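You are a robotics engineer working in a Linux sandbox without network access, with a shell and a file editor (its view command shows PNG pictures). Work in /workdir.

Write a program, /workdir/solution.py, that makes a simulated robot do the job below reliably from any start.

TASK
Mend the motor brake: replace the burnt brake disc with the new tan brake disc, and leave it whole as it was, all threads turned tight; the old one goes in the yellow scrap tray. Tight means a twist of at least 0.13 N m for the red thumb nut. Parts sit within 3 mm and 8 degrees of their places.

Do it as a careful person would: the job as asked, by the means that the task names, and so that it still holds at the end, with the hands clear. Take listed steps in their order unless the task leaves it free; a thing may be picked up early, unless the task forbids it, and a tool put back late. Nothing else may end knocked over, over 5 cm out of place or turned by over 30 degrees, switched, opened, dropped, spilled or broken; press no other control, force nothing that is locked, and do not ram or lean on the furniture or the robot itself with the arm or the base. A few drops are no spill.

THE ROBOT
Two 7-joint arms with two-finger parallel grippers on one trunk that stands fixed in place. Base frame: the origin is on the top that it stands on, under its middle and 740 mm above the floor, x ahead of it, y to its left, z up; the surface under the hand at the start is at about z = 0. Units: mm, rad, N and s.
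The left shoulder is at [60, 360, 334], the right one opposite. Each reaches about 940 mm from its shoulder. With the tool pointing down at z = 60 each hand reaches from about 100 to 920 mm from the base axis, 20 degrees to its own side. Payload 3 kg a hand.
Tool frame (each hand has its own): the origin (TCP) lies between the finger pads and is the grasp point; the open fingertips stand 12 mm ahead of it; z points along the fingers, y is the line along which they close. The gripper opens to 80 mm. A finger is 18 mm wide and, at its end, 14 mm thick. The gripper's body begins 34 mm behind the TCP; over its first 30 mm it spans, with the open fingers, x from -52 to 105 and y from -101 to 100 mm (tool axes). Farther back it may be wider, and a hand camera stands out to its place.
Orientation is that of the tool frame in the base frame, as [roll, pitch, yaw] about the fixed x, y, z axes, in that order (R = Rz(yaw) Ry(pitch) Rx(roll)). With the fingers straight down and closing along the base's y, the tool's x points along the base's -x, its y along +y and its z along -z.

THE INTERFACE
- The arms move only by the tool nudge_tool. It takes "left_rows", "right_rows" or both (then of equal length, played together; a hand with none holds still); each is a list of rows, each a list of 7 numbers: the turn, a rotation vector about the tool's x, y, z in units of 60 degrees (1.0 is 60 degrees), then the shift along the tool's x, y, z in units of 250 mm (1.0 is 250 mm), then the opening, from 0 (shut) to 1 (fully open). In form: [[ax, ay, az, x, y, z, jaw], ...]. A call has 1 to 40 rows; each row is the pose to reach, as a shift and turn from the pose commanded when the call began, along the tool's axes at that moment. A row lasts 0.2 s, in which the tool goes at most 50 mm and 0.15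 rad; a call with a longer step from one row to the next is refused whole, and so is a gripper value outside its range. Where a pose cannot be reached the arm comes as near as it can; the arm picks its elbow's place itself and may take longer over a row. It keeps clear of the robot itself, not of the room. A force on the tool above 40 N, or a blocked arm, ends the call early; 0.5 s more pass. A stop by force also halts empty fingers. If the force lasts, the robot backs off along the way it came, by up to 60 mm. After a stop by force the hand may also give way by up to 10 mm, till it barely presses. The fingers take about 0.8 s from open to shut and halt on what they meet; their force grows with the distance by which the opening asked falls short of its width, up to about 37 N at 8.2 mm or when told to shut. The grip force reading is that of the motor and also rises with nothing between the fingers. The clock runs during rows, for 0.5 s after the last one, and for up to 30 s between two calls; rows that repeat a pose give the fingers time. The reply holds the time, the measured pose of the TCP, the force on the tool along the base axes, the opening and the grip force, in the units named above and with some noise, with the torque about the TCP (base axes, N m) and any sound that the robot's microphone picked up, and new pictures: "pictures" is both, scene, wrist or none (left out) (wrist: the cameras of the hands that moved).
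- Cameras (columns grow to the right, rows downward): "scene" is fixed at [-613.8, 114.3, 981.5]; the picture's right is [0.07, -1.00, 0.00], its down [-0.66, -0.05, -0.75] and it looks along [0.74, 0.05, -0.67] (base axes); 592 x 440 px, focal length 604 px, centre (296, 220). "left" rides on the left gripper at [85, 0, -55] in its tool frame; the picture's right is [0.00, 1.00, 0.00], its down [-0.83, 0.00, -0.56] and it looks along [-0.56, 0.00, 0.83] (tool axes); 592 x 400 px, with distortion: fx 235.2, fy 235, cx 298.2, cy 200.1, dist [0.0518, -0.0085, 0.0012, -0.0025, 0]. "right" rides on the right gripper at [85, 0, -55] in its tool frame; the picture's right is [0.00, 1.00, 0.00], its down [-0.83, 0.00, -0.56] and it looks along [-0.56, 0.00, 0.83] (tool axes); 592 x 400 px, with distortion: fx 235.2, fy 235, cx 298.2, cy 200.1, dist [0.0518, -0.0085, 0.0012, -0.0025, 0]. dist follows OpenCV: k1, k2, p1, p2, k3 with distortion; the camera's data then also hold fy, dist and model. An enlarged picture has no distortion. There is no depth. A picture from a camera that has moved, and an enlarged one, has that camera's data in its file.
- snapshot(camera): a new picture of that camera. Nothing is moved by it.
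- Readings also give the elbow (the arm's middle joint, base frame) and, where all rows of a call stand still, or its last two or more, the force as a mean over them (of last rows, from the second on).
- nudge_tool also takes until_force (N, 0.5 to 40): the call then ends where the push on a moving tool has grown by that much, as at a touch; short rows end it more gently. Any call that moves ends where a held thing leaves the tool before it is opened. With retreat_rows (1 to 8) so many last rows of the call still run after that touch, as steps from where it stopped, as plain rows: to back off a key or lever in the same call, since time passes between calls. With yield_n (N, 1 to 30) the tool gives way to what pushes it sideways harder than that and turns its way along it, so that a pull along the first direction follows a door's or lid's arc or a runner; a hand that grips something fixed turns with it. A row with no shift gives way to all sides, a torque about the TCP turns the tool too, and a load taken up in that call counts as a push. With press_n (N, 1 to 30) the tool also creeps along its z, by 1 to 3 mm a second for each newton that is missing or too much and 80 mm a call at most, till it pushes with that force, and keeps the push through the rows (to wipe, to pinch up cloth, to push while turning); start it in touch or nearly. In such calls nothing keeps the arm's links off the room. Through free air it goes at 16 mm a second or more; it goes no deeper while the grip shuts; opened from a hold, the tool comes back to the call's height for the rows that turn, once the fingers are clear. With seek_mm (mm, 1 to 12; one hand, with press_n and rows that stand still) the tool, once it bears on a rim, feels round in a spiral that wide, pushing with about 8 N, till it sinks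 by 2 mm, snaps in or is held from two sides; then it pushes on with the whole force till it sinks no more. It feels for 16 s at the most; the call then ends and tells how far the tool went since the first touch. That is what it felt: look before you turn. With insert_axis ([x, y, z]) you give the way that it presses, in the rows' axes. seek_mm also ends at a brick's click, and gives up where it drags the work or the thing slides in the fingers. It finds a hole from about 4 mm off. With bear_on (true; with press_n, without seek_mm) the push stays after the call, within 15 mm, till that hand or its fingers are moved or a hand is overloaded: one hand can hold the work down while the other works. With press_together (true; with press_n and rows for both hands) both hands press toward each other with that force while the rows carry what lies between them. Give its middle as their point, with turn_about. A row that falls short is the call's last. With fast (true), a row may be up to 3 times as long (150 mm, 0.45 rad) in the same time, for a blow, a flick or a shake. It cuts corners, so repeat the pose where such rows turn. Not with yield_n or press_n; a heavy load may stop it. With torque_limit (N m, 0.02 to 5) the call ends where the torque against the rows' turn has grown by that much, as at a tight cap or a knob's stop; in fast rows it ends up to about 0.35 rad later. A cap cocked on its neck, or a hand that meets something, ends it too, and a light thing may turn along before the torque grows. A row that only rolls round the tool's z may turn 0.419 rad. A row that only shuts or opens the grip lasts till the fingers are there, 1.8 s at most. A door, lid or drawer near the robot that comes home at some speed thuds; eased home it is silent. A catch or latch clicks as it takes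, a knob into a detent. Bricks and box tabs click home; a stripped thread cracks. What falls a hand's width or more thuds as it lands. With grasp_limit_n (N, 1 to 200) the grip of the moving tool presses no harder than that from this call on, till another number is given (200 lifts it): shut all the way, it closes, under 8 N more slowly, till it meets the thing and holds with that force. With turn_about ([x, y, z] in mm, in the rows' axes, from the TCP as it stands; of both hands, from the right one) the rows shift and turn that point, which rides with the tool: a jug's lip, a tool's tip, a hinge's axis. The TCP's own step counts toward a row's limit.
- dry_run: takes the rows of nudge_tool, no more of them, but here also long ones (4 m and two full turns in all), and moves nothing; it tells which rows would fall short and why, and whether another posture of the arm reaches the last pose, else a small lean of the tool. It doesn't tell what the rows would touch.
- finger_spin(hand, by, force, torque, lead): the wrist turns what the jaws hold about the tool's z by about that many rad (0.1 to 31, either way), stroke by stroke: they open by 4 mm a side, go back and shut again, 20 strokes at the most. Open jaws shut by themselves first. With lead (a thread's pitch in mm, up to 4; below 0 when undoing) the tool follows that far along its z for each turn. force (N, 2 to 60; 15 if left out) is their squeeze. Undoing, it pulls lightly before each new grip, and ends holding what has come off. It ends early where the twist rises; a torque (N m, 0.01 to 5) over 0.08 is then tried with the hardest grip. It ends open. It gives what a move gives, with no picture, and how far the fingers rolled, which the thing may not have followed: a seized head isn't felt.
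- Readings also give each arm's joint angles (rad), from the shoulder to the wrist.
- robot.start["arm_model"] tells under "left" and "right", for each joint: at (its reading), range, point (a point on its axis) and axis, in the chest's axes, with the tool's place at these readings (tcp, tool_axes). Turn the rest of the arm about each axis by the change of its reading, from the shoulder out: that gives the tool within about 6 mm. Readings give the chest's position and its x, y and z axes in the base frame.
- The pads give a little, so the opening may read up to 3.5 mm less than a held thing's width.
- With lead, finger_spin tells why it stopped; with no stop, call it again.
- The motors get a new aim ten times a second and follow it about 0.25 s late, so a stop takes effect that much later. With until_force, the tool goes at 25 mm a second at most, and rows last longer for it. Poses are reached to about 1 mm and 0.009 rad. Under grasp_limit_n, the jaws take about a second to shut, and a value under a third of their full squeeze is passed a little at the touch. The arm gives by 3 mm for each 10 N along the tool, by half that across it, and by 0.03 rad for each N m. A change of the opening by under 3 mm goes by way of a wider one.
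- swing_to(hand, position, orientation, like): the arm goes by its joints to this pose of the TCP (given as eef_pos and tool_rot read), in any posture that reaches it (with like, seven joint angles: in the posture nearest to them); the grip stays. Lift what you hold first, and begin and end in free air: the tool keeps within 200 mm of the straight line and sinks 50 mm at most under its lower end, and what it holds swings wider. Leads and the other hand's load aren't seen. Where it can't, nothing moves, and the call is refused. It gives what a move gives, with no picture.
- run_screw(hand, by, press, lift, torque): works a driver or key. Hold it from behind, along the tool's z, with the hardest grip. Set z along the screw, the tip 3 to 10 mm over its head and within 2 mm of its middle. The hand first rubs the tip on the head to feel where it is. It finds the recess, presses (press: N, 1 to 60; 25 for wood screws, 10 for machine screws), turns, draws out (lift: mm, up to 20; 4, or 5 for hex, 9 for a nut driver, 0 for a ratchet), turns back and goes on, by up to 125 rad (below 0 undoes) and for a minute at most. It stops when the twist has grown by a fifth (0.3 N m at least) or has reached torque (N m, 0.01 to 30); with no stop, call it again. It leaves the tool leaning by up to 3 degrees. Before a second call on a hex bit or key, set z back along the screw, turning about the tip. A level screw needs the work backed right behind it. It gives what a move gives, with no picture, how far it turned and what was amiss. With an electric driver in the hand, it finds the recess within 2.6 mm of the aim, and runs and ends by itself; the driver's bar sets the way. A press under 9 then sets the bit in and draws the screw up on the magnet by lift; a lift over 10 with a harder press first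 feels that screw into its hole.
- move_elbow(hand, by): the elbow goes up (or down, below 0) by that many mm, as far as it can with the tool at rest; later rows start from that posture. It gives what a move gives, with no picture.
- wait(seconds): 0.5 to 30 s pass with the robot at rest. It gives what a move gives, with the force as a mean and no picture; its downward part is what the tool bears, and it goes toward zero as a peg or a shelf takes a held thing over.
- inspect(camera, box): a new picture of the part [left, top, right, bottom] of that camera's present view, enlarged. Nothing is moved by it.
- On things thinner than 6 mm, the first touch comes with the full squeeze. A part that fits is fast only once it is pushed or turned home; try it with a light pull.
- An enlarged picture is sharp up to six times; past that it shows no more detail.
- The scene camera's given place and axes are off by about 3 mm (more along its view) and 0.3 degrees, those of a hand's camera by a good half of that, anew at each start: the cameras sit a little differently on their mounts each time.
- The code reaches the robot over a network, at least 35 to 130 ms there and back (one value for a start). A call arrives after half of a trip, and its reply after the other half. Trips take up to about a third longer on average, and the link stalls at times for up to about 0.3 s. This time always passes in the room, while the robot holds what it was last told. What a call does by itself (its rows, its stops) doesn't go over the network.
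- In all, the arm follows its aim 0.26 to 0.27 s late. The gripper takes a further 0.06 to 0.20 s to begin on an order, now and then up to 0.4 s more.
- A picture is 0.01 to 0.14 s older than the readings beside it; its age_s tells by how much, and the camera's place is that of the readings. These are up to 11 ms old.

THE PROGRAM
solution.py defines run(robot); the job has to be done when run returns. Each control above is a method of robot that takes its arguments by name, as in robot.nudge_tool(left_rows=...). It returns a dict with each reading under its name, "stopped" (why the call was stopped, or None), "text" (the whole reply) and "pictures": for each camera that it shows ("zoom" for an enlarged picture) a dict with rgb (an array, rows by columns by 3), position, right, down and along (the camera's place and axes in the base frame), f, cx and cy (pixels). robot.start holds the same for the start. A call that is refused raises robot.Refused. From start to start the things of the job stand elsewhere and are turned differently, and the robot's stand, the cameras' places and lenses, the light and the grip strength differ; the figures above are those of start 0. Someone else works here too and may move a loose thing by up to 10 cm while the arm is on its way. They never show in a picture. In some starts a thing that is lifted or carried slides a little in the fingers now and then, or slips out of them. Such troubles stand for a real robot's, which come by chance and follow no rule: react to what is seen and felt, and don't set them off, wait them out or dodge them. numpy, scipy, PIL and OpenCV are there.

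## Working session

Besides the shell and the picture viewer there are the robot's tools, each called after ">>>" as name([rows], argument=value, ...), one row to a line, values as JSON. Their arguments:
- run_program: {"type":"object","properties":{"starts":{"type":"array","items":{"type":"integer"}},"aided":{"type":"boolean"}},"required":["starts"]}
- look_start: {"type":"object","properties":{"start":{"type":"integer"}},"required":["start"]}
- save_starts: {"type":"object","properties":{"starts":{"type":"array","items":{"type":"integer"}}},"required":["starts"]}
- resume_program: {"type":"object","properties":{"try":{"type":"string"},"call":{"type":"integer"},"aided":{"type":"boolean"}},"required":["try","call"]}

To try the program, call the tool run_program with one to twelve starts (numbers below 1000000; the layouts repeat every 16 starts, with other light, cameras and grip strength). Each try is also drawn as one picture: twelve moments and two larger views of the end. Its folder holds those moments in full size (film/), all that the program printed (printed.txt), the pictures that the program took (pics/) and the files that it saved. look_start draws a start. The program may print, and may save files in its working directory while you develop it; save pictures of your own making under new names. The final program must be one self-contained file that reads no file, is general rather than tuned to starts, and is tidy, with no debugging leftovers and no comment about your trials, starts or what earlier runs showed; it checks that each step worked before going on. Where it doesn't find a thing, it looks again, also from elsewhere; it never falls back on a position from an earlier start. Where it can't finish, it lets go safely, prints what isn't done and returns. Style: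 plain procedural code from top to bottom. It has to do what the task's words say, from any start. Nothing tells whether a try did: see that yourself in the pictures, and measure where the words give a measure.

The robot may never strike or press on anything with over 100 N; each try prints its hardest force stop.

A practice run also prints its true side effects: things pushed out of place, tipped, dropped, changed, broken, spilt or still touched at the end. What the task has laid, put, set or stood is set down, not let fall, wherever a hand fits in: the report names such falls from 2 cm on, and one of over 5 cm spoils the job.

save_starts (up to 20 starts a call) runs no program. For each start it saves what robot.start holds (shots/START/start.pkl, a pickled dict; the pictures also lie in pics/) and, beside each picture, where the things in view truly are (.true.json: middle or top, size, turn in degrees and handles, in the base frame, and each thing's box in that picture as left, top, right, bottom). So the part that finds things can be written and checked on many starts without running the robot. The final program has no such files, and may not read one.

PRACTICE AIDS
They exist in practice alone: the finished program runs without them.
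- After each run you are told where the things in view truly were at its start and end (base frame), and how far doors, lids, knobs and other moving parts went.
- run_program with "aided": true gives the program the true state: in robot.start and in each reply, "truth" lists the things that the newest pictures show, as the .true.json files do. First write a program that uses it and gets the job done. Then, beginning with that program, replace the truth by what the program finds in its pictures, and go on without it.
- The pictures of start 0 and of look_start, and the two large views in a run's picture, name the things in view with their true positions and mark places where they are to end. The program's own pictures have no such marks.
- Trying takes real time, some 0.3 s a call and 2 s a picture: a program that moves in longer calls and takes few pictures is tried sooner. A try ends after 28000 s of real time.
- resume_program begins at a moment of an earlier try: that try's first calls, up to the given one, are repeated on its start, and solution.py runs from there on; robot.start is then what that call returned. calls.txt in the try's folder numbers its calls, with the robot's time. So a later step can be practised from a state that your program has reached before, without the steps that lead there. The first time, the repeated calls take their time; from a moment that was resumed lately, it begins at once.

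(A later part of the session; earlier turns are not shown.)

View /workdir/pics/m.png

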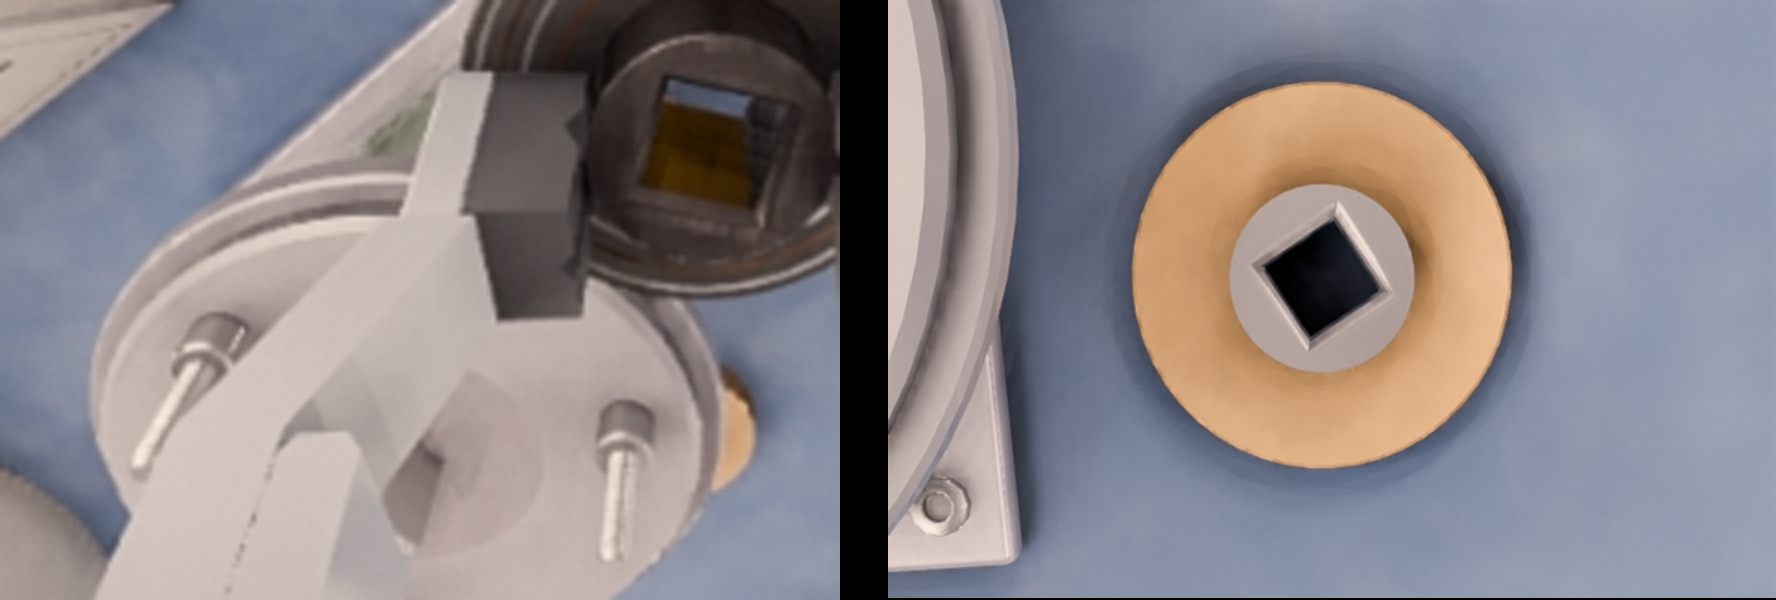

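```bash
cd /workdir; wc dev/main.py; sed -n 1,420p dev/main.py
```

```text
 1105  6411 49927 dev/main.py
"""Mend the motor brake with the right arm and its hand camera.

Lengths are in mm and angles in rad. A hand pose is [x, y, z, yaw, lean]: yaw is
the way the hand camera faces, lean tips the hand away from the camera's side.
A part's place is [x, y, z, yaw], taken at the middle of its underside.
"""
import cv2
import numpy as np
from scipy.optimize import least_squares
from scipy.spatial.transform import Rotation

UP = np.array([0.0, 0.0, 1.0])
THIRD = 2 * np.pi / 3
STUD_RADIUS = 49.0
NUTS = ["nut 1", "nut 2", "nut 3"]
STROKE = 1.66  # the widest turn of a nut that keeps the fingers off the plate's boss
THREAD = 6.2  # how far a nut rises till it is free; its pitch is 1
CAMERA = np.array([85.0, 0.0, -55.0])  # in the tool frame
LEANS = (0, 0.12, -0.12, 0.24, -0.24, 0.36, -0.36, 0.5, -0.5)
CELL = 3.0
GRID = np.stack(np.meshgrid(np.arange(-200, 900, CELL), np.arange(-550, 700, CELL), indexing="ij"), -1)
# Where the hand camera looks straight down on the bench: x, y, z and yaw.
LOOKOUTS = [(300, -120, 520, 0.8), (380, 80, 500, 0.7), (250, 80, 520, 1.2), (185, 135, 500, 1.35)]

now = {}  # the newest readings
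world = {}  # what has been measured so far
solids = {}  # what the hand has to keep clear of, by name
places = {}  # where each loose part was last seen or put
seats = {}  # where each part belongs
held = {}  # the part in the hand, and its pose in the tool frame


# ---------------------------------------------------------------- geometry

def wrap(angle, period=2 * np.pi):
    return (angle + period / 2) % period - period / 2


def turn(axis, angle):
    return Rotation.from_euler(axis, angle).as_matrix()


def heading(angle):
    return np.array([np.cos(angle), np.sin(angle), 0.0])


def tool_axes(yaw, lean):
    return turn("z", yaw) @ np.diag([-1.0, 1.0, -1.0]) @ turn("y", lean)


def ring(radius, low, high, shade, at=(0, 0, 0)):
    """The outline of a round step: points, outward normals, its two heights, its inner shade."""
    normals = np.array([heading(a) for a in np.arange(64) * np.pi / 32])
    return radius * normals + at, normals, low, high, shade


def prism(sides, low, high, shade):
    """The outline of evenly turned flat sides, each given by its distance from the axis and half its length."""
    frames = [turn("z", np.pi + 2 * np.pi * k / len(sides)) for k in range(len(sides))]
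    points = [frame @ [out, t, 0] for frame, (out, half) in zip(frames, sides) for t in np.linspace(-half, half, 28)]
    return np.array(points), np.repeat([frame[:, 0] for frame in frames], 28, axis=0), low, high, shade


# seat: its underside when fitted; entry: its underside where it meets the fit; grip: the TCP over its
# underside; width: where it is gripped; opening: of the jaws round it; period: its symmetry, if its
# turn matters; probe: the opening with which its height is felt, and the level that the fingertips meet.
PARTS = {
    "cover": dict(radius=68, height=79, seat=72, entry=78, grip=72, width=34, opening=60, period=None,
                  probe=(0, 79), outline=[ring(67.5, 0, 59, "warm"), ring(16.8, 61, 78.3, "dark")]),
    "wheel": dict(radius=24, height=17, seat=108, entry=121, grip=15.5, width=21, opening=36, period=None,
                  probe=(0, 17), outline=[ring(23.85, 0, 1.8, "warm"), ring(10.85, 1.8, 16.1, "light")]),
    "nut": dict(radius=10, height=14, seat=91, entry=104, grip=14.5, width=19, opening=27, period=None,
                probe=(6, 14), outline=[ring(9.75, 2.3, 12.3, "red")]),
    "plate": dict(radius=58, height=17, seat=86, entry=104, grip=18, width=46, opening=56, period=THIRD,
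                  probe=(56, 5), outline=[prism([(33.5, 42)] * 3, 1, 3.7, "warm")]),
    "disc": dict(radius=28, height=19, seat=78, entry=121, grip=21, width=25, opening=38, period=np.pi / 2,
                 probe=(38, 8), outline=[ring(27.95, 0, 7.6, "warm"), ring(13, 18.6, 18.6, "cool")]),
}
PARTS["burnt"] = dict(PARTS["disc"], outline=[ring(27.95, 0, 7.6, "dark")])
TRAY = [prism([(70, 48), (60, 58)] * 2, 0, 30, "warm")]


def kind_of(name):
    return name.split()[0]


def on_brake(name):
    return name in places and places[name][2] > 40


def loose_seat(name):
    """Where a part rests when it is merely laid in its place."""
    return seats[name] + [0, 0, THREAD * (kind_of(name) == "nut"), 0]


def fitted():
    """The names of the brake's own solids and of the parts on it."""
    return world["fixed"] + [name for name in places if on_brake(name)]


def in_tray(point):
    return gap(np.array([*point[:2], 0]), world["tray"]) < 0


# ---------------------------------------------------------------- pictures

def camera_frame(picture):
    """The camera's place and axes, with the measured error of its mount taken out."""
    axes = np.column_stack([picture["right"], picture["down"], picture["along"]])
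    fix = world["mount"]
    return picture["position"] + axes @ fix[:3], axes @ Rotation.from_rotvec(fix[3:]).as_matrix()


def project(picture, points):
    eye, axes = camera_frame(picture)
    d = (points - eye) @ axes
    x, y = np.moveaxis(d[..., :2] / np.maximum(d[..., 2:], 1.0), -1, 0).clip(-2, 2)
    if "dist" in picture:
        k1, k2, p1, p2, k3 = picture["dist"]
        r2 = x * x + y * y
        gain = 1 + r2 * (k1 + r2 * (k2 + r2 * k3))
        x, y = x * gain + 2 * p1 * x * y + p2 * (r2 + 2 * x * x), y * gain + p1 * (r2 + 2 * y * y) + 2 * p2 * x * y
    return np.stack([picture["f"] * x + picture["cx"], picture.get("fy", picture["f"]) * y + picture["cy"]], -1)


def shade_of(picture, shade):
    """One number for each pixel that grows with the named shade."""
    if shade not in picture:
        r, g, b = cv2.GaussianBlur(picture["rgb"].astype(np.float32), (0, 0), 0.8).transpose(2, 0, 1)
        warm, light = (r - b) / (r + b + 30), np.log(r + g + b + 60) / 3
        picture.update(warm=warm, cool=-warm, light=light, dark=-light, red=(r - g) / (r + g + 30))
    return picture[shade]


def sample(picture, shade, pixels):
    pixels = pixels.astype(np.float32)
    return cv2.remap(shade_of(picture, shade), pixels[..., 0], pixels[..., 1], cv2.INTER_LINEAR, borderValue=np.nan)


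def plan_view(picture, z):
    """What the picture shows on the level z, as maps over GRID."""
    pixels = project(picture, np.dstack([GRID, np.full(GRID.shape[:2], z)]))
    warm, red, light = (sample(picture, shade, pixels) for shade in ("warm", "red", "light"))
    blue = np.percentile(picture["warm"], 15)
    bench = warm < 0.5 * blue
    other = np.isfinite(warm) & ~bench
    return dict(bench=bench, other=other, light=np.nan_to_num(light), red=red > 0.22,
                warm=(warm > 0.08) & (red < 0.22), grey=other & (warm < 0.08))


def around(layer, inner, outer):
    """The mean of a map over a ring about each cell."""
    steps = np.arange(-int(outer / CELL), int(outer / CELL) + 1) * CELL
    distance = np.hypot(*np.meshgrid(steps, steps))
    kernel = ((distance >= inner) & (distance <= outer)).astype(np.float32)
    return cv2.filter2D(layer.astype(np.float32), -1, kernel / kernel.sum(), borderType=cv2.BORDER_CONSTANT)


def likeness(kind, picture):
    """A map of how well a thing of this kind on the bench, or the fitted cover, explains the picture."""
    if kind in ("cover", "brake"):
        v = plan_view(picture, 59 + (PARTS["cover"]["seat"] if kind == "brake" else 0))
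        knob = np.clip(10 * (around(v["light"], 32, 60) - around(v["light"], 0, 14)), 0, 1)
        return around(v["other"], 30, 62) ** 4 * knob * np.clip(2.2 * around(v["bench"], 73, 84), 0, 1)
    if kind == "tray":
        v = plan_view(picture, 25)
        return around(v["warm"], 0, 62) - around(v["warm"], 95, 110)
    v = plan_view(picture, 2 if kind == "wheel" else 7)
    ground = v["bench"] | v["warm"]
    if kind == "nut":
        return (around(v["red"], 0, 8) - around(v["red"], 16, 22)) * np.clip(3 * around(ground, 18, 30), 0, 1)
    if kind == "burnt":
        darker = np.clip(8 * (around(v["light"], 33, 40) - around(v["light"], 0, 24)), 0, 1)
        return darker * around(v["other"], 0, 24) ** 2 * around(ground, 33, 40) ** 3
    if kind == "wheel":
        return around(v["grey"], 0, 21) ** 2 * np.clip(1.3 * around(v["bench"], 30, 38), 0, 1)
    if kind == "plate":
        return around(v["warm"], 18, 32) * np.clip(4 * around(v["warm"], 36, 48), 0, 1) - around(v["warm"], 64, 74)
    return (around(v["warm"], 16, 26) - 0.5 * around(v["warm"], 0, 8) - 2 * around(v["warm"], 33, 42)) \
        * np.clip(3 * around(v["bench"], 33, 42), 0, 1)


def spot(kind, pictures, taken=()):
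    """Roughly where such a thing stands, outside the taken solids; None if it does not show."""
    score = np.max([likeness(kind, picture) for picture in pictures], axis=0)
    cells = np.dstack([GRID, np.zeros(score.shape)])
    for block in [solid(solids["mast"][0], 75, 100), *taken] + [solids[name] for name in {"leaflet"} & set(solids)]:
        score[gap(cells, block) < 0] = 0
    score[(GRID[..., 0] < -60) | (world["edge"] == 0)] = 0
    score = cv2.GaussianBlur(score, (0, 0), 1.0)
    best = np.unravel_index(score.argmax(), score.shape)
    if score[best] < 0.45:
        return None
    peak = (score > 0.9 * score[best]) & (np.linalg.norm(GRID - GRID[best], axis=-1) < 25)
    return GRID[peak].mean(axis=0)


def map_bench(pictures):
    """Note where the bench is bare, and where the leaflet stands on it."""
    views = [plan_view(picture, 0) for picture in pictures]
    bare = np.any([v["bench"] for v in views], axis=0)
    covered = np.any([v["other"] for v in views], axis=0) & ~bare
    _, labels, stats, _ = cv2.connectedComponentsWithStats(
        cv2.morphologyEx(bare.astype(np.uint8), cv2.MORPH_OPEN, np.ones((3, 3))))
    bare = labels == 1 + stats[1:, cv2.CC_STAT_AREA].argmax()
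    world["room"] = CELL * cv2.distanceTransform(bare.astype(np.uint8), cv2.DIST_L2, 5)
    top = cv2.fillConvexPoly(np.zeros(bare.shape, np.uint8), cv2.convexHull(cv2.findNonZero(bare.astype(np.uint8))), 1)
    world["edge"] = CELL * cv2.distanceTransform(top, cv2.DIST_L2, 5)
    best, middle = 1.2, (np.array(bare.shape) - 1) / 2
    cells = np.stack(np.meshgrid(np.arange(520), np.arange(520), indexing="ij"), -1) - 260.0
    for yaw in np.radians(np.arange(-100, 101, 2)):
        at = (cells @ turn("z", yaw)[:2, :2].T + middle).astype(np.float32)
        free, full = (cv2.remap(m.astype(np.float32), at[..., 1], at[..., 0], cv2.INTER_LINEAR) for m in (bare, covered))
        score = (patch(free, -110, 0, 20, 400) + patch(free, -80, 224, 30, 20) / 2 + patch(free, -80, -224, 30, 20) / 2
                 + patch(full, -85, 0, 20, 410) - 1 - 4 * patch(free, 0, 0, 185, 410))
        if score.max() > best:
            best, index = score.max(), np.unravel_index(score.argmax(), score.shape)
            solids["leaflet"] = solid(GRID[0, 0] + CELL * at[index], 6, 275, yaw, (100, 215), slope=1.45)


def patch(layer, x, y, length, width):
    """The mean of a map over a rectangle whose middle lies at x, y from each cell."""
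    mean = cv2.blur(layer, (int(width / CELL) | 1, int(length / CELL) | 1))
    return np.roll(mean, (-round(x / CELL), -round(y / CELL)), axis=(0, 1))


def solid(at, radius, height, yaw=0.0, half=(0, 0), slope=None):
    """An upright block with rounded sides; with a slope, it rises from its -x side."""
    return np.array(at[:2], float), radius, height, turn("z", yaw)[:2, :2], np.array(half, float), slope


def silhouette(curve, origin, axes, eye):
    """The points of a curve that show as its edge from the eye, with their outward normals."""
    points, normals, low, high, _ = curve
    facing = np.sum((axes.T @ (eye - origin) - points) * normals, axis=1) > 0
    return origin + (points + np.outer(np.where(facing, low, high), UP)) @ axes.T, normals @ axes.T


def behind_fingers(picture, points):
    position, axes = picture["tool"]
    rays = points[:, None] + np.linspace(0, 0.9, 40)[:, None] * (camera_frame(picture)[0] - points)[:, None]
    x, y, z = np.moveaxis((rays - position) @ axes, -1, 0)
    y = np.abs(y) - picture["opening"] / 2
    return np.any((np.abs(x) < 11) & (y > -1) & (y < 17 + np.clip(-z - 8, 0, 24) / 2) & (z < 13), axis=1)


def find_edges(picture, curve, origin, axes, reach):
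    """Search across a curve for the sharpest fall of its shade: where, which way, how large, whether found."""
    points, normals = silhouette(curve, origin, axes, camera_frame(picture)[0])
    pixels = project(picture, points)
    across = (project(picture, points + 0.1 * np.cross(axes[:, 2], normals)) - pixels)[:, ::-1] * [1, -1]
    across *= np.sign(np.sum((project(picture, points + 0.1 * normals) - pixels) * across, axis=1))[:, None]
    across /= np.linalg.norm(across, axis=1)[:, None] + 1e-9
    scale = picture["f"] / np.mean((points - picture["position"]) @ picture["along"])
    steps = np.linspace(-1, 1, 61) * max(reach * scale, 3.5)
    values = sample(picture, curve[4], pixels[:, None] + steps[:, None] * across[:, None])
    fall = (values[:, :-2] - values[:, 2:]) / (steps[2] - steps[0])
    shown = np.isfinite(fall).all(axis=1) & ~behind_fingers(picture, points)
    fall = np.nan_to_num(fall)
    best, steepest = fall.argmax(axis=1), fall.max(axis=1)
    steps = steps[1:-1]
    weight = np.clip(fall - 0.6 * steepest[:, None], 0, None) * (np.abs(steps - steps[best, None]) < 2.5)
    offset = weight @ steps / (weight.sum(axis=1) + 1e-9)
    found = shown & (steepest > 0.006) & (best > 0) & (best < len(steps) - 1)
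    return pixels + offset[:, None] * across, across / scale, shown, found


def fit_outline(pictures, outline, origin, axes, spread, reach, basis=np.eye(3)):
    """Fit a pose to the edges in the pictures; return it and the share of the outline that agrees.

    spread is the expected error of the shift and the turn along the basis (0 holds one fixed).
    With six numbers more, the error of the camera's mount is fitted as well.
    """
    spread = np.array(spread, float)
    free = np.flatnonzero(spread)
    views = [(picture, curve) for picture in pictures for curve in outline]

    def pose(x):
        full = np.zeros(len(spread))
        full[free] = x * spread[free]
        if len(full) > 6:
            world["mount"] = full[6:]
        return origin + basis @ full[:3], Rotation.from_rotvec(basis @ full[3:6]).as_matrix() @ axes

    def misses(x):
        at, out = pose(x), []
        for (picture, curve), (pixels, across, _, found) in zip(views, edges):
            points = silhouette(curve, *at, camera_frame(picture)[0])[0]
            out.append(np.sum((project(picture, points) - pixels) * across, axis=1)[found])
        return np.concatenate(out)

    def cost(x):
        miss = misses(x) / (0.15 * max(span, 1))
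        return np.concatenate([0.5 * np.sign(miss) * np.sqrt(np.log1p(miss ** 2)), x])

    x = np.zeros(len(free))
    for span in (reach, reach, reach / 2, reach / 4 + 0.3, 0.9, 0.9):
        edges = [find_edges(*view, *pose(x), span) for view in views]
        x = least_squares(cost, x, max_nfev=10).x
    slack = max(0.45, 0.8 * np.linalg.norm(edges[0][1][0]))
    share = np.sum(np.abs(misses(x)) < slack) / max(sum(edge[2].sum() for edge in edges), 30)
    return (*pose(x), share)


def level_view(picture, shade, origin, axes, radius):
    """A round patch of a part's plane as seen from above, with each pixel's place as a complex number."""
    steps = np.linspace(-radius, radius, 141)
    x, y = np.meshgrid(steps, steps, indexing="ij")
    values = sample(picture, shade, project(picture, origin + np.dstack([x, y, 0 * x]) @ axes.T))
    return np.nan_to_num(values, nan=float(np.median(picture[shade]))), x + 1j * y


def square_turn(pictures, origin, axes):
    """The turn of the square hole in a disc's hub, from the directions of the edges round it."""
    total = 0
    for picture in pictures:
        values, at = level_view(picture, "light", origin + 18 * axes[:, 2], axes, 12)
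        dx, dy = np.gradient(cv2.GaussianBlur(values, (0, 0), 1.2))
        slope = (dx + 1j * dy)[(np.abs(at) > 6) & (np.abs(at) < 11)]
        total += np.sum(np.abs(slope) * np.exp(4j * np.angle(slope)))
    return np.angle(total) / 4


def plate_turn(picture, place):
    """The turn of the plate's corners, roughly."""
    values, at = level_view(picture, "warm", place[:3] + 4 * UP, np.eye(3), 58)
    return np.angle(np.sum((values * np.exp(3j * np.angle(at)))[(np.abs(at) > 36) & (np.abs(at) < 58)])) / 3


# ---------------------------------------------------------------- keeping clear

def gap(points, block):
    """How far points lie outside a solid."""
    at, radius, height, axes, half, slope = block
    local = (points[..., :2] - at) @ axes
    aside = np.linalg.norm(np.maximum(np.abs(local) - half, 0), axis=-1) - radius
    above = points[..., 2] - height
    if slope:
        above = np.maximum(above, (points[..., 2] - slope * (local[..., 0] + half[0])) / np.hypot(1, slope))
    return np.maximum(aside, above)


def lattice(xs, ys, zs):
    return np.stack(np.meshgrid(xs, ys, zs), -1).reshape(-1, 3)


def hand_points(opening):
    """Points on the fingers, the gripper's body, its camera and the wrist, in the tool frame."""
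    sides = np.array([[-1], [1]])
    body, camera = np.linspace(-101, 101, 21), np.linspace(-13, 13, 4)
    return np.concatenate([
        lattice([-9, 9], sides * (opening / 2 + np.array([0, 15])), [12, -8]),
        lattice([-10, 10], sides * (opening / 2 + 28), [-24]),
        lattice([-20, -10, 0, 10, 20], body, [-35]),
        lattice([-23, 23], body, [-47, -60, -80, -110]),
        lattice([-27, 27], body[6:15], [-47, -58]),
        lattice([-31, 31], body[6:15], [-70, -95]),
        lattice([-53, -42, -32], np.linspace(-17, 17, 5), [-45, -58, -70, -84]),
        *[lattice([x], camera, [z]) for x, z in ((75, -62), (85, -56), (95, -50), (102, -59), (108, -68))],
        lattice([40, 50, 60, 70], [0], [-75]),
        [70 * heading(a) - 150 * UP for a in np.arange(12) * np.pi / 6],
    ])


def obstacles(skip):
    blocks = {name: solid(place, PARTS[kind_of(name)]["radius"], place[2] + PARTS[kind_of(name)]["height"])
              for name, place in places.items()}
    return [block for name, block in {**solids, **blocks}.items() if name not in skip]


def in_sight(name, pose):
    """Whether nothing stands between a part and the hand camera at this pose."""
    rim = ring(PARTS[kind_of(name)]["radius"], 0, 0, None, places[name][:3] + 5 * UP)[0]
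    rays = rim + np.linspace(0, 1, 40)[:, None, None] * (pose[:3] + tool_axes(*pose[3:]) @ CAMERA - rim)
    return all(gap(rays, block).min() > 0 for block in obstacles(fitted() if on_brake(name) else [name]))


def clearance(poses, opening, skip=()):
    """For each pose, the least gap between the hand, with what it holds, and the things round it."""
    body, points = hand_points(opening), []
    if held:
        radius = PARTS[kind_of(held["name"])]["radius"]
        steps = np.linspace(-radius, radius, 2 * (radius // 10) + 3)
        underside = lattice(steps, steps, [0])
        underside *= np.minimum(1, radius / (np.linalg.norm(underside, axis=1, keepdims=True) + 1e-9))
        body = np.concatenate([held["at"] + underside @ held["axes"].T, body])
    for pose in poses:
        hand_at = pose[:3] + body @ tool_axes(*pose[3:]).T
        forearm = hand_at[-12:] - 90 * heading(bearing(pose))
        points.append(np.concatenate([hand_at, forearm]))
    return np.min([gap(np.array(points), block).min(axis=1) for block in obstacles(skip)], axis=0)


def bearing(point):
    return np.arctan2(*(point[:2] - world["shoulder"])[::-1])


def in_reach(pose):
    """Whether the arm takes this pose without folding up, stretching out or running out of roll."""
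    wrist = pose[:3] - 207 * tool_axes(*pose[3:])[:, 2]
    return 335 < np.linalg.norm(wrist[:2] - world["shoulder"]) < 790 and -1.8 < pose[3] - bearing(pose) < 3.4


# ---------------------------------------------------------------- moving

def note(reply):
    now.update(reply)
    return reply


def tool():
    return np.array(now["right_eef_pos"], float), Rotation.from_euler("xyz", now["right_tool_rot"]).as_matrix()


def hand():
    position, axes = tool()
    middle = bearing(position) + 0.8
    yaw = middle + wrap(np.arctan2(-axes[0, 1], axes[1, 1]) - middle)
    return np.array([*position, yaw, np.arctan2(axes[2, 0], -axes[2, 2])])
```

```bash
cd /workdir; sed -n 421,900p dev/main.py
```

```text
def raised(pose, by):
    return pose + [0, 0, by, 0, 0]


def path(start, goals, step):
    poses = []
    for goal in goals:
        count = int(max(np.linalg.norm((goal - start)[:3]) / step, np.linalg.norm((goal - start)[3:]) / 0.13)) + 1
        poses += [start + (goal - start) * k / count for k in range(1, count + 1)]
        start = goal
    return poses


def rows_for(poses):
    position, axes = tool()
    rows, last = [], np.zeros(3)
    for pose in poses:
        spin = Rotation.from_matrix(axes.T @ tool_axes(*pose[3:])).as_rotvec()
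        last = spin if np.linalg.norm(spin - last) < np.pi else spin * (1 - 2 * np.pi / np.linalg.norm(spin))
        rows.append([*last * 3 / np.pi, *axes.T @ (pose[:3] - position) / 250, world["opening"] / 80])
    return rows


def roll_row(angle, opening=0):
    return [0, 0, angle * 3 / np.pi, 0, 0, 0, opening / 80]


def play(robot, rows, **options):
    """Play rows and tell whether they ran through; a part that has left the fingers is a trouble."""
    before = held and held_place()
    stopped = note(robot.nudge_tool(right_rows=rows, **options))["stopped"]
    if held and now["right_grip_width"] < PARTS[kind_of(held["name"])]["width"] - 6:
        name = held["name"]
        if name in seats and any(np.linalg.norm((place - seats[name])[:2]) < 12 for place in (before, held_place())):
            places[name] = loose_seat(name)
        held.clear()
        raise RuntimeError(f"the {name} slipped out of the fingers")
    return not stopped


def move(robot, *goals, step=30, **options):
    poses = path(hand(), goals, step)
    return all(play(robot, rows_for(poses[k:k + 40]), **options) for k in range(0, len(poses), 40))


def set_jaws(robot, opening):
    world["opening"] = opening
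    play(robot, [roll_row(0, opening)])


def ways_to(goal):
    """Ways to a pose, each as low as is safe: straight there, then with the turn made over the brake."""
    start = hand()
    if np.abs(goal - start)[[0, 1]].max() < 8 and np.abs(goal - start)[3:].max() < 0.03:
        yield [goal]
        return
    routes = [[start, goal]]
    if "cover" in seats:
        hub = seats["cover"][:2]
        yaws = np.clip([start[3], goal[3]], bearing(hub) - 1.75, bearing(hub) + 3.35)
        routes.append([start, np.array([*hub, 0, yaws[0], start[4]]), np.array([*hub, 0, yaws[1], goal[4]]), goal])
    for route in routes:
        for z in np.arange(min(start[2], goal[2]), 460, 15):
            way = [np.array([*pose[:2], z, *pose[3:]]) for pose in route]
            way[0][2], way[-1][2] = max(z, start[2]), max(z, goal[2])
            if clearance(path(way[0], way, 20), max(world["opening"], now["right_grip_width"])).min() > 14:
                yield way + [goal]
                break


def travel(robot, way):
    """Follow a way in short legs, lifting the elbow whenever it has swung out to the side."""
    poses = path(hand(), way, 30)
    for k in range(0, len(poses), 10):
        if not play(robot, rows_for(poses[k:k + 10])):
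            raise RuntimeError("the hand met something on its way")
        if abs((now["right_elbow"][:2] - world["shoulder"]) @ heading(bearing(hand()) + np.pi / 2)[:2]) > 100:
            note(robot.move_elbow(hand="right", by=120))


def approach(robot, poses, height, needed=True):
    """Travel to this height over the first pose that the arm can take, and return that pose."""
    for pose in poses:
        for way in ways_to(raised(pose, height)):
            trial = path(hand(), way + [pose], 40)
            if "every row is in reach" in robot.dry_run(right_rows=rows_for(trial[::-1 - len(trial) // 40][::-1]))["text"]:
                travel(robot, way)
                if np.linalg.norm((hand() - way[-1])[:3]) < 6:
                    return pose
                break
    if needed:
        raise RuntimeError("the hand cannot get there")
    return None


def free_poses(pose_at, opening, skip, leans, yaw, least=2):
    """Poses pose_at(yaw, lean) that keep clear, best first: upright, roomy and near the given yaw."""
    facing = bearing(pose_at(0, 0))
    poses = [pose_at(facing + swing, lean) for lean in leans for swing in np.arange(-1.75, 3.4, np.pi / 36)]
    poses = np.array([pose for pose in poses if in_reach(pose)])
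    if not len(poses):
        return []
    room = clearance(poses, opening, skip)
    cost = 5 * np.abs(poses[:, 4] - leans[0]) + 12 / room.clip(1, 30) + 0.2 * np.abs(poses[:, 3] - yaw) \
        + 0.1 * (poses[:, 3] - facing - 0.5) ** 2
    return [poses[k] for k in np.argsort(cost) if room[k] > least]


# ---------------------------------------------------------------- looking

def keep(reply, name):
    note(reply)
    return dict(reply["pictures"][name], tool=tool(), opening=now["right_grip_width"])


def look(robot):
    return keep(robot.snapshot(camera="right"), "right")


def zoom(robot, point, radius):
    """An enlarged picture of a ball of this radius about a point."""
    (position, axes), lens = tool(), world["lens"]
    back = axes @ lens["tool"][1].T
    view = dict(lens, position=position + back @ (lens["position"] - lens["tool"][0]),
                **{key: back @ lens[key] for key in ("right", "down", "along")})
    size = np.array(lens["rgb"].shape[1::-1])
    half = np.clip(radius * lens["f"] / ((point - view["position"]) @ view["along"]) / size[1], 1 / 12, 0.5) * size
    middle = np.clip(project(view, point), half, size - half)
    return keep(robot.inspect(camera="right", box=[int(v) for v in (*(middle - half), *(middle + half))]), "zoom")


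def lookouts(robot):
    """Pictures from high over the bench."""
    pictures = []
    for *eye, yaw in LOOKOUTS:
        pose = np.array([*(eye - tool_axes(yaw, 0.6) @ CAMERA), yaw, 0.6])
        approach(robot, [pose + [back, -back, 0, 0, 0] for back in (0, 20, 40, 60)], 0)
        pictures.append(look(robot))
    return pictures


def search(robot, name):
    """Find a part roughly: from here, or from high over the bench, or else where it belongs on the brake."""
    kind = kind_of(name)
    taken = [solid(place, PARTS[kind_of(other)]["radius"], 10) for other, place in places.items()]
    taken += world["misses"] + [solid(solids["brake"][0], 60 + PARTS[kind]["radius"], 10)]
    taken += [world["tray"]] * (kind not in ("nut", "burnt"))
    at = spot(kind, [look(robot)], taken)
    if at is None:
        at = spot(kind, lookouts(robot), taken)
    if at is not None:
        return np.array([*at, 4 * in_tray(at), 0])
    if name in seats:
        world["misses"].clear()
        return loose_seat(name)
    raise RuntimeError(f"the {name} is nowhere to be seen")


def measure(robot, name, place):
    """The exact place of a part that stands upright about here, or None."""
    kind, part = kind_of(name), PARTS[kind_of(name)]
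    picture = zoom(robot, place[:3] + part["height"] / 2 * UP, 1.15 * part["radius"] + 12)
    yaw = place[3] + wrap(plate_turn(picture, place) - place[3], THIRD) if kind == "plate" else place[3]
    spread = [8, 8, 3 * (kind == "cover"), 0, 0, 0.2 * (kind == "plate")]
    origin, axes, share = fit_outline([picture], part["outline"], place[:3], turn("z", yaw), spread, 8)
    if share < 0.6:
        return None
    yaw = square_turn([picture], origin, np.eye(3)) if kind == "disc" else np.arctan2(axes[1, 0], axes[0, 0])
    return np.array([*origin[:2], place[2], yaw])


def rise_over(robot, place):
    """Bring the hand camera straight over a place; tell whether the arm could."""
    def pose_at(yaw, lean):
        return np.array([*(np.array([*place[:2], 250 + place[2] / 3]) - tool_axes(yaw, lean) @ CAMERA), yaw, lean])

    return approach(robot, free_poses(pose_at, 80, (), [0.4], hand()[3], 15), 0, needed=False) is not None


def fit_tray(pictures):
    """The tray's middle and axes, or None if it does not show."""
    at = spot("tray", pictures)
    if at is None:
        return None
    fits = [fit_outline(pictures, TRAY, np.array([*at, 0]), turn("z", yaw), [15, 15, 0, 0, 0, 0.3], 24)
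            for yaw in np.arange(8) * np.pi / 8]
    middle, axes, share = max(fits, key=lambda fit: fit[2])
    return (middle, axes) if share > 0.3 else None


def locate_tray(robot, pictures):
    fit = fit_tray(pictures) or fit_tray(lookouts(robot))
    if fit is None:
        raise RuntimeError("the tray is nowhere to be seen")
    middle, yaw = fit[0], np.arctan2(fit[1][1, 0], fit[1][0, 0])
    world["tray"] = solid(middle, 8, 31, yaw, (63, 53))
    for k, (out, along) in enumerate([(68, 58), (58, 68)] * 2):
        side = yaw + k * np.pi / 2
        solids[f"tray wall {k}"] = solid(middle + out * heading(side), 3, 31, side, (0, along))


# ---------------------------------------------------------------- taking and putting

def grip_pose(kind, place, yaw, lean):
    """The pose that has the pads' lower half on the part's hub and the fingertips just over its flange."""
    height = PARTS[kind]["grip"] - 12 + 6 * np.cos(lean) + 9 * abs(np.sin(lean))
    return np.array([*(place[:3] + height * UP - 6 * tool_axes(yaw, lean)[:, 2]), yaw, lean])


def carry_pose(place, yaw, lean):
    """The pose that has the held part at this place."""
    return np.array([*(place[:3] - tool_axes(yaw, lean) @ held["at"]), yaw, lean])


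def held_place():
    position, axes = tool()
    part_axes = axes @ held["axes"]
    return np.array([*(position + axes @ held["at"]), np.arctan2(part_axes[1, 0], part_axes[0, 0])])


def grasp(robot, name):
    """Shut the jaws on a part and note how it lies in them."""
    set_jaws(robot, 0)
    (position, axes), place = tool(), places.pop(name)
    if abs(now["right_grip_width"] - PARTS[kind_of(name)]["width"]) > 2.5:
        raise RuntimeError(f"the fingers did not close on the {name}")
    world["misses"].clear()
    held.update(name=name, at=axes.T @ (place[:3] - position) * [1, 0, 1], axes=axes.T @ turn("z", place[3]), lean=hand()[4])


def release(robot):
    name, place = held["name"], held_place()
    held.clear()
    places[name] = place
    set_jaws(robot, PARTS[kind_of(name)]["opening"])
    move(robot, raised(hand(), 30))


def pick(robot, name, leans=LEANS, yaw=None):
    """Look where a part is now, and take hold of it."""
    kind, part = kind_of(name), PARTS[kind_of(name)]
    set_jaws(robot, part["opening"])
    for _ in range(8):
        if name not in places:
            places[name] = search(robot, name)
        if on_brake(name) and kind == "nut":
            return unscrew(robot, name)
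        place, skip = places[name], fitted() if on_brake(name) else [name]
        poses = free_poses(lambda *angles: grip_pose(kind, place, *angles), part["opening"], skip, leans,
                           hand()[3] if yaw is None else yaw)
        pose = approach(robot, poses, 60, needed=False)
        found = place if on_brake(name) and "plate" in seats else None
        if found is None and pose is not None and in_sight(name, hand()):
            found = measure(robot, name, place)
        if found is None and rise_over(robot, place):
            found = measure(robot, name, place)
        if found is None:
            world["misses"].append(solid(places.pop(name), 16, 10))
            continue
        places[name] = found
        if np.linalg.norm((found - place)[:2]) < 3:
            if pose is None:
                raise RuntimeError(f"there is no room to grip the {name}")
            pose = grip_pose(kind, found, *pose[3:])
            if hand()[2] > pose[2] + 70 or abs(hand()[4] - pose[4]) > 0.03:
                approach(robot, [pose], 60)
            move(robot, pose, step=4, until_force=4)
            early = hand()[2] - pose[2]
            if early > 4 and not on_brake(name):
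                raise RuntimeError(f"the hand met something over the {name}")
            places[name] = found + [0, 0, (early + 1) * (early > 4), 0]
            return grasp(robot, name)
    raise RuntimeError(f"the {name} was not found")


def lower(robot, pose):
    """Lower the held part till it bears; tell whether that was at about the expected height."""
    if move(robot, raised(pose, 8), step=5, until_force=4):
        if move(robot, raised(pose, -14), step=1.5, until_force=3):
            return False
    return hand()[2] < pose[2] + 10


def free_spots(name, others):
    """Spots of bare bench for a part, within easy reach and out of the way; best first."""
    radius, cells = PARTS[kind_of(name)]["radius"], GRID[::3, ::3]

    def distance(point):
        return np.linalg.norm(cells - point[:2], axis=-1)

    reach, brake = distance(world["shoulder"]), distance(seats["cover"])
    tall = 50 * (name == "cover")
    # Each margin with the least that it may be, and what it should be.
    margins = [(world["room"][::3, ::3] - radius, 12, 35), (world["edge"][::3, ::3], 125, 190),
               (reach, 350, 420), (-reach, -785, -690 - tall), (brake - radius, 100 + tall, 135 + 3 * tall),
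               (cells[..., 0], 60, 130), (distance(solids["mast"][0]), 150, 200),
               (distance(solids["left arm"][0]), 220, 300),
               (gap(np.dstack([cells, 0 * reach]), world["tray"]) - radius, 15 + tall, 40 + tall)]
    for other, place in others.items():
        wide = 50 * ("cover" in (name, other))
        margins.append((distance(place) - radius - PARTS[kind_of(other)]["radius"], 20 + wide / 2, 45 + wide))
    margins += [(distance(point) - radius, 70, 80) for point in world["occupied"]]
    good = np.all([margin > least for margin, least, _ in margins], axis=0)
    cost = brake / 200 + sum(np.clip((fair - margin) / (fair - least), 0, 1) ** 2 for margin, least, fair in margins)
    return [np.array([*cell, 0]) for cell in cells[good][np.argsort(cost[good])]]


def parking_poses(name):
    """Poses that stand the held part on the bench, leaving room for the plate while that is to come."""
    others, opening = dict(places), PARTS[kind_of(name)]["opening"]
    if on_brake("plate"):
        for at in free_spots("plate", others):
            if free_poses(lambda *angles: grip_pose("plate", at, *angles), 56, (), [0], 0, 10):
                others["plate"] = at
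                break
    for at in free_spots(name, others):
        poses = free_poses(lambda *angles: carry_pose(at, *angles), opening, (), [held["lean"]], hand()[3], 10)
        yield from [pose for pose in poses if pose[3] - bearing(at) < 2.4][:1]


def park(robot):
    """Stand the held part on a free spot of the bench."""
    name = held["name"]
    for _ in range(4):
        pose = approach(robot, parking_poses(name), 35)
        if lower(robot, pose):
            release(robot)
            places[name][2] = 0
            return
        world["occupied"].append(pose[:2])
    raise RuntimeError(f"there is no free spot for the {name}")


def insert(robot, name):
    """Set the held part on its seat and press it home."""
    part, seat = PARTS[kind_of(name)], seats[name]
    match = hand()[3] + wrap(seat[3] - held_place()[3])
    yaws = match + (part["period"] or np.pi / 12) * np.arange(-24, 25)
    yaws = sorted(yaws, key=lambda yaw: abs(yaw - hand()[3]) + (0 if name == "disc" else 9 * abs(wrap(yaw - match))))
    poses = (carry_pose(seat, yaw, 0) for yaw in yaws)
    pose = approach(robot, (pose for pose in poses if in_reach(pose) and clearance([pose], 60, fitted()) > 5), 135 - seat[2])
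    feel_in(robot, pose, part["entry"] - seat[2])
    play(robot, [roll_row(0)] * 8, press_n=12)


def feel_in(robot, pose, depth):
    """Lower the held part into its fit, feeling round about wherever it stands up on an edge."""
    move(robot, raised(pose, depth + 8), step=5, until_force=4)
    move(robot, raised(pose, -5), step=2, until_force=4)
    for twist in (0, 0, 0.07, -0.14, 0.21, -0.28, None):
        if hand()[2] < pose[2] + min(0.65 * depth, 10):
            return
        if twist is None or (twist and not PARTS[kind_of(held["name"])]["period"]):
            raise RuntimeError(f"the {held['name']} does not go on")
        if twist:
            play(robot, [roll_row(twist * k / 8) for k in range(1, 9)], press_n=6, torque_limit=0.12)
        play(robot, [roll_row(0)] * 5, press_n=10, seek_mm=4)


def feel_height(robot, name):
    """How far a part under the hand stands over its seat, felt with the fingertips."""
    opening, level = PARTS[kind_of(name)]["probe"]
    pose = np.array([*seats[name][:2], seats[name][2] + level + 12, hand()[3], 0])
    set_jaws(robot, opening)
    move(robot, raised(pose, -5), step=1.3, until_force=3)
    height = hand()[2] - pose[2]
    move(robot, raised(hand(), 25))
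    return height


# ---------------------------------------------------------------- the nuts

def stroke_middle(name):
    """The yaw at which the jaws stand square to the line from a stud to the shaft."""
    seat = seats[name]
    inward = np.arctan2(*(seats["plate"] - seat)[1::-1])
    for yaw in sorted(inward + np.pi * np.arange(-2, 3), key=lambda yaw: abs(yaw - bearing(seat) - 0.8)):
        poses = [grip_pose("nut", seat, yaw + end * STROKE / 2, 0) for end in (-1, 0, 1)]
        if all(map(in_reach, poses)) and clearance(poses, 27, fitted()).min() > 5:
            return yaw
    raise RuntimeError(f"there is no room to turn {name}")


def stroke_pose(name, way):
    """The pose from which a nut on its stud is turned; way 1 does it up."""
    return grip_pose("nut", places[name], stroke_middle(name) + way * STROKE / 2, 0)


def reach_nut(robot, name, way):
    """Bring the open fingers down round a nut on its stud."""
    set_jaws(robot, PARTS["nut"]["opening"])
    pose = approach(robot, [stroke_pose(name, way)], 30)
    if not move(robot, pose, step=4, until_force=6):
        raise RuntimeError(f"the hand met something over {name}")


def grip_anew(robot, name, way):
    """Let go of the nut, roll back to the beginning of a stroke and grip it there."""
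    pose = stroke_pose(name, way)
    set_jaws(robot, PARTS["nut"]["opening"])
    back = hand()[3] - pose[3]
    if abs(back) > 0.1:
        play(robot, [roll_row(back * k / 5, world["opening"]) for k in range(1, 6)])
    move(robot, pose)
    set_jaws(robot, 0)
    if abs(now["right_grip_width"] - PARTS["nut"]["width"]) > 2.5:
        del places[name]
        raise RuntimeError(f"{name} is not on its stud")


def strokes(robot, name, way, **options):
    """Give a nut four strokes, about one turn, and end with it gripped; tell whether they ran through."""
    grip_anew(robot, name, way)
    forth = [roll_row(way * STROKE * k / 4) for k in range(5)]
    back = [roll_row(way * STROKE * k / 4, PARTS["nut"]["opening"]) for k in range(4, -1, -1)]
    height = places[name][2] - seats[name][2] - way * 4 * STROKE / (2 * np.pi)
    places[name] = seats[name] + [0, 0, np.clip(height, 0, THREAD), 0]
    return play(robot, forth[1:] + (back + forth) * 3, **options)


def comes_off(robot):
    """Pull lightly at the gripped nut and tell whether it follows."""
    start = hand()
    move(robot, raised(start, 4), step=2)
    return hand()[2] - start[2] > 2 and now["right_contact_force"][2] > -3


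def unscrew(robot, name):
    reach_nut(robot, name, -1)
    for _ in range(12):
        strokes(robot, name, -1)
        if places[name][2] > seats[name][2] + THREAD - 0.1:
            low = hand()[2]
            if comes_off(robot):
                places[name][2] += hand()[2] - low
                return grasp(robot, name)
    raise RuntimeError(f"{name} does not come off")


def set_on_stud(robot, name):
    loose, middle = loose_seat(name), stroke_middle(name)
    pose = approach(robot, [carry_pose(loose, np.clip(hand()[3], middle - 0.6, middle + 0.6), 0)], 30)
    feel_in(robot, pose, PARTS["nut"]["entry"] - loose[2])
    held.clear()
    places[name] = loose


def run_down(robot, name):
    """Start the nut between the fingers on its thread, and turn it till it bears."""
    for _ in range(4):
        strokes(robot, name, 1, press_n=4, torque_limit=0.12)
        if not comes_off(robot):
            break
        move(robot, raised(hand(), -8), step=1.5, until_force=3)
        places[name] = loose_seat(name)
    else:
        raise RuntimeError(f"{name} does not take the thread")
    for _ in range(12):
        if not strokes(robot, name, 1, torque_limit=0.1):
            set_jaws(robot, PARTS["nut"]["opening"])
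            move(robot, raised(hand(), 30))
            height = feel_height(robot, name)
            places[name] = seats[name] + [0, 0, np.clip(height, 0, THREAD), 0]
            if height < 1.3:
                return
            reach_nut(robot, name, 1)
    raise RuntimeError(f"{name} does not run down")


def turn_against(robot, name, twist):
    """Do a nut up by one slow stroke, as far as this twist takes it; return how far the hand turned."""
    grip_anew(robot, name, 1)
    start = hand()[3]
    play(robot, [roll_row(STROKE * k / 24) for k in range(1, 25)], torque_limit=twist)
    return start - hand()[3]


def tighten(robot, name):
    """Turn a nut well past the twist asked for, till a fresh grip meets a firm twist at once."""
```

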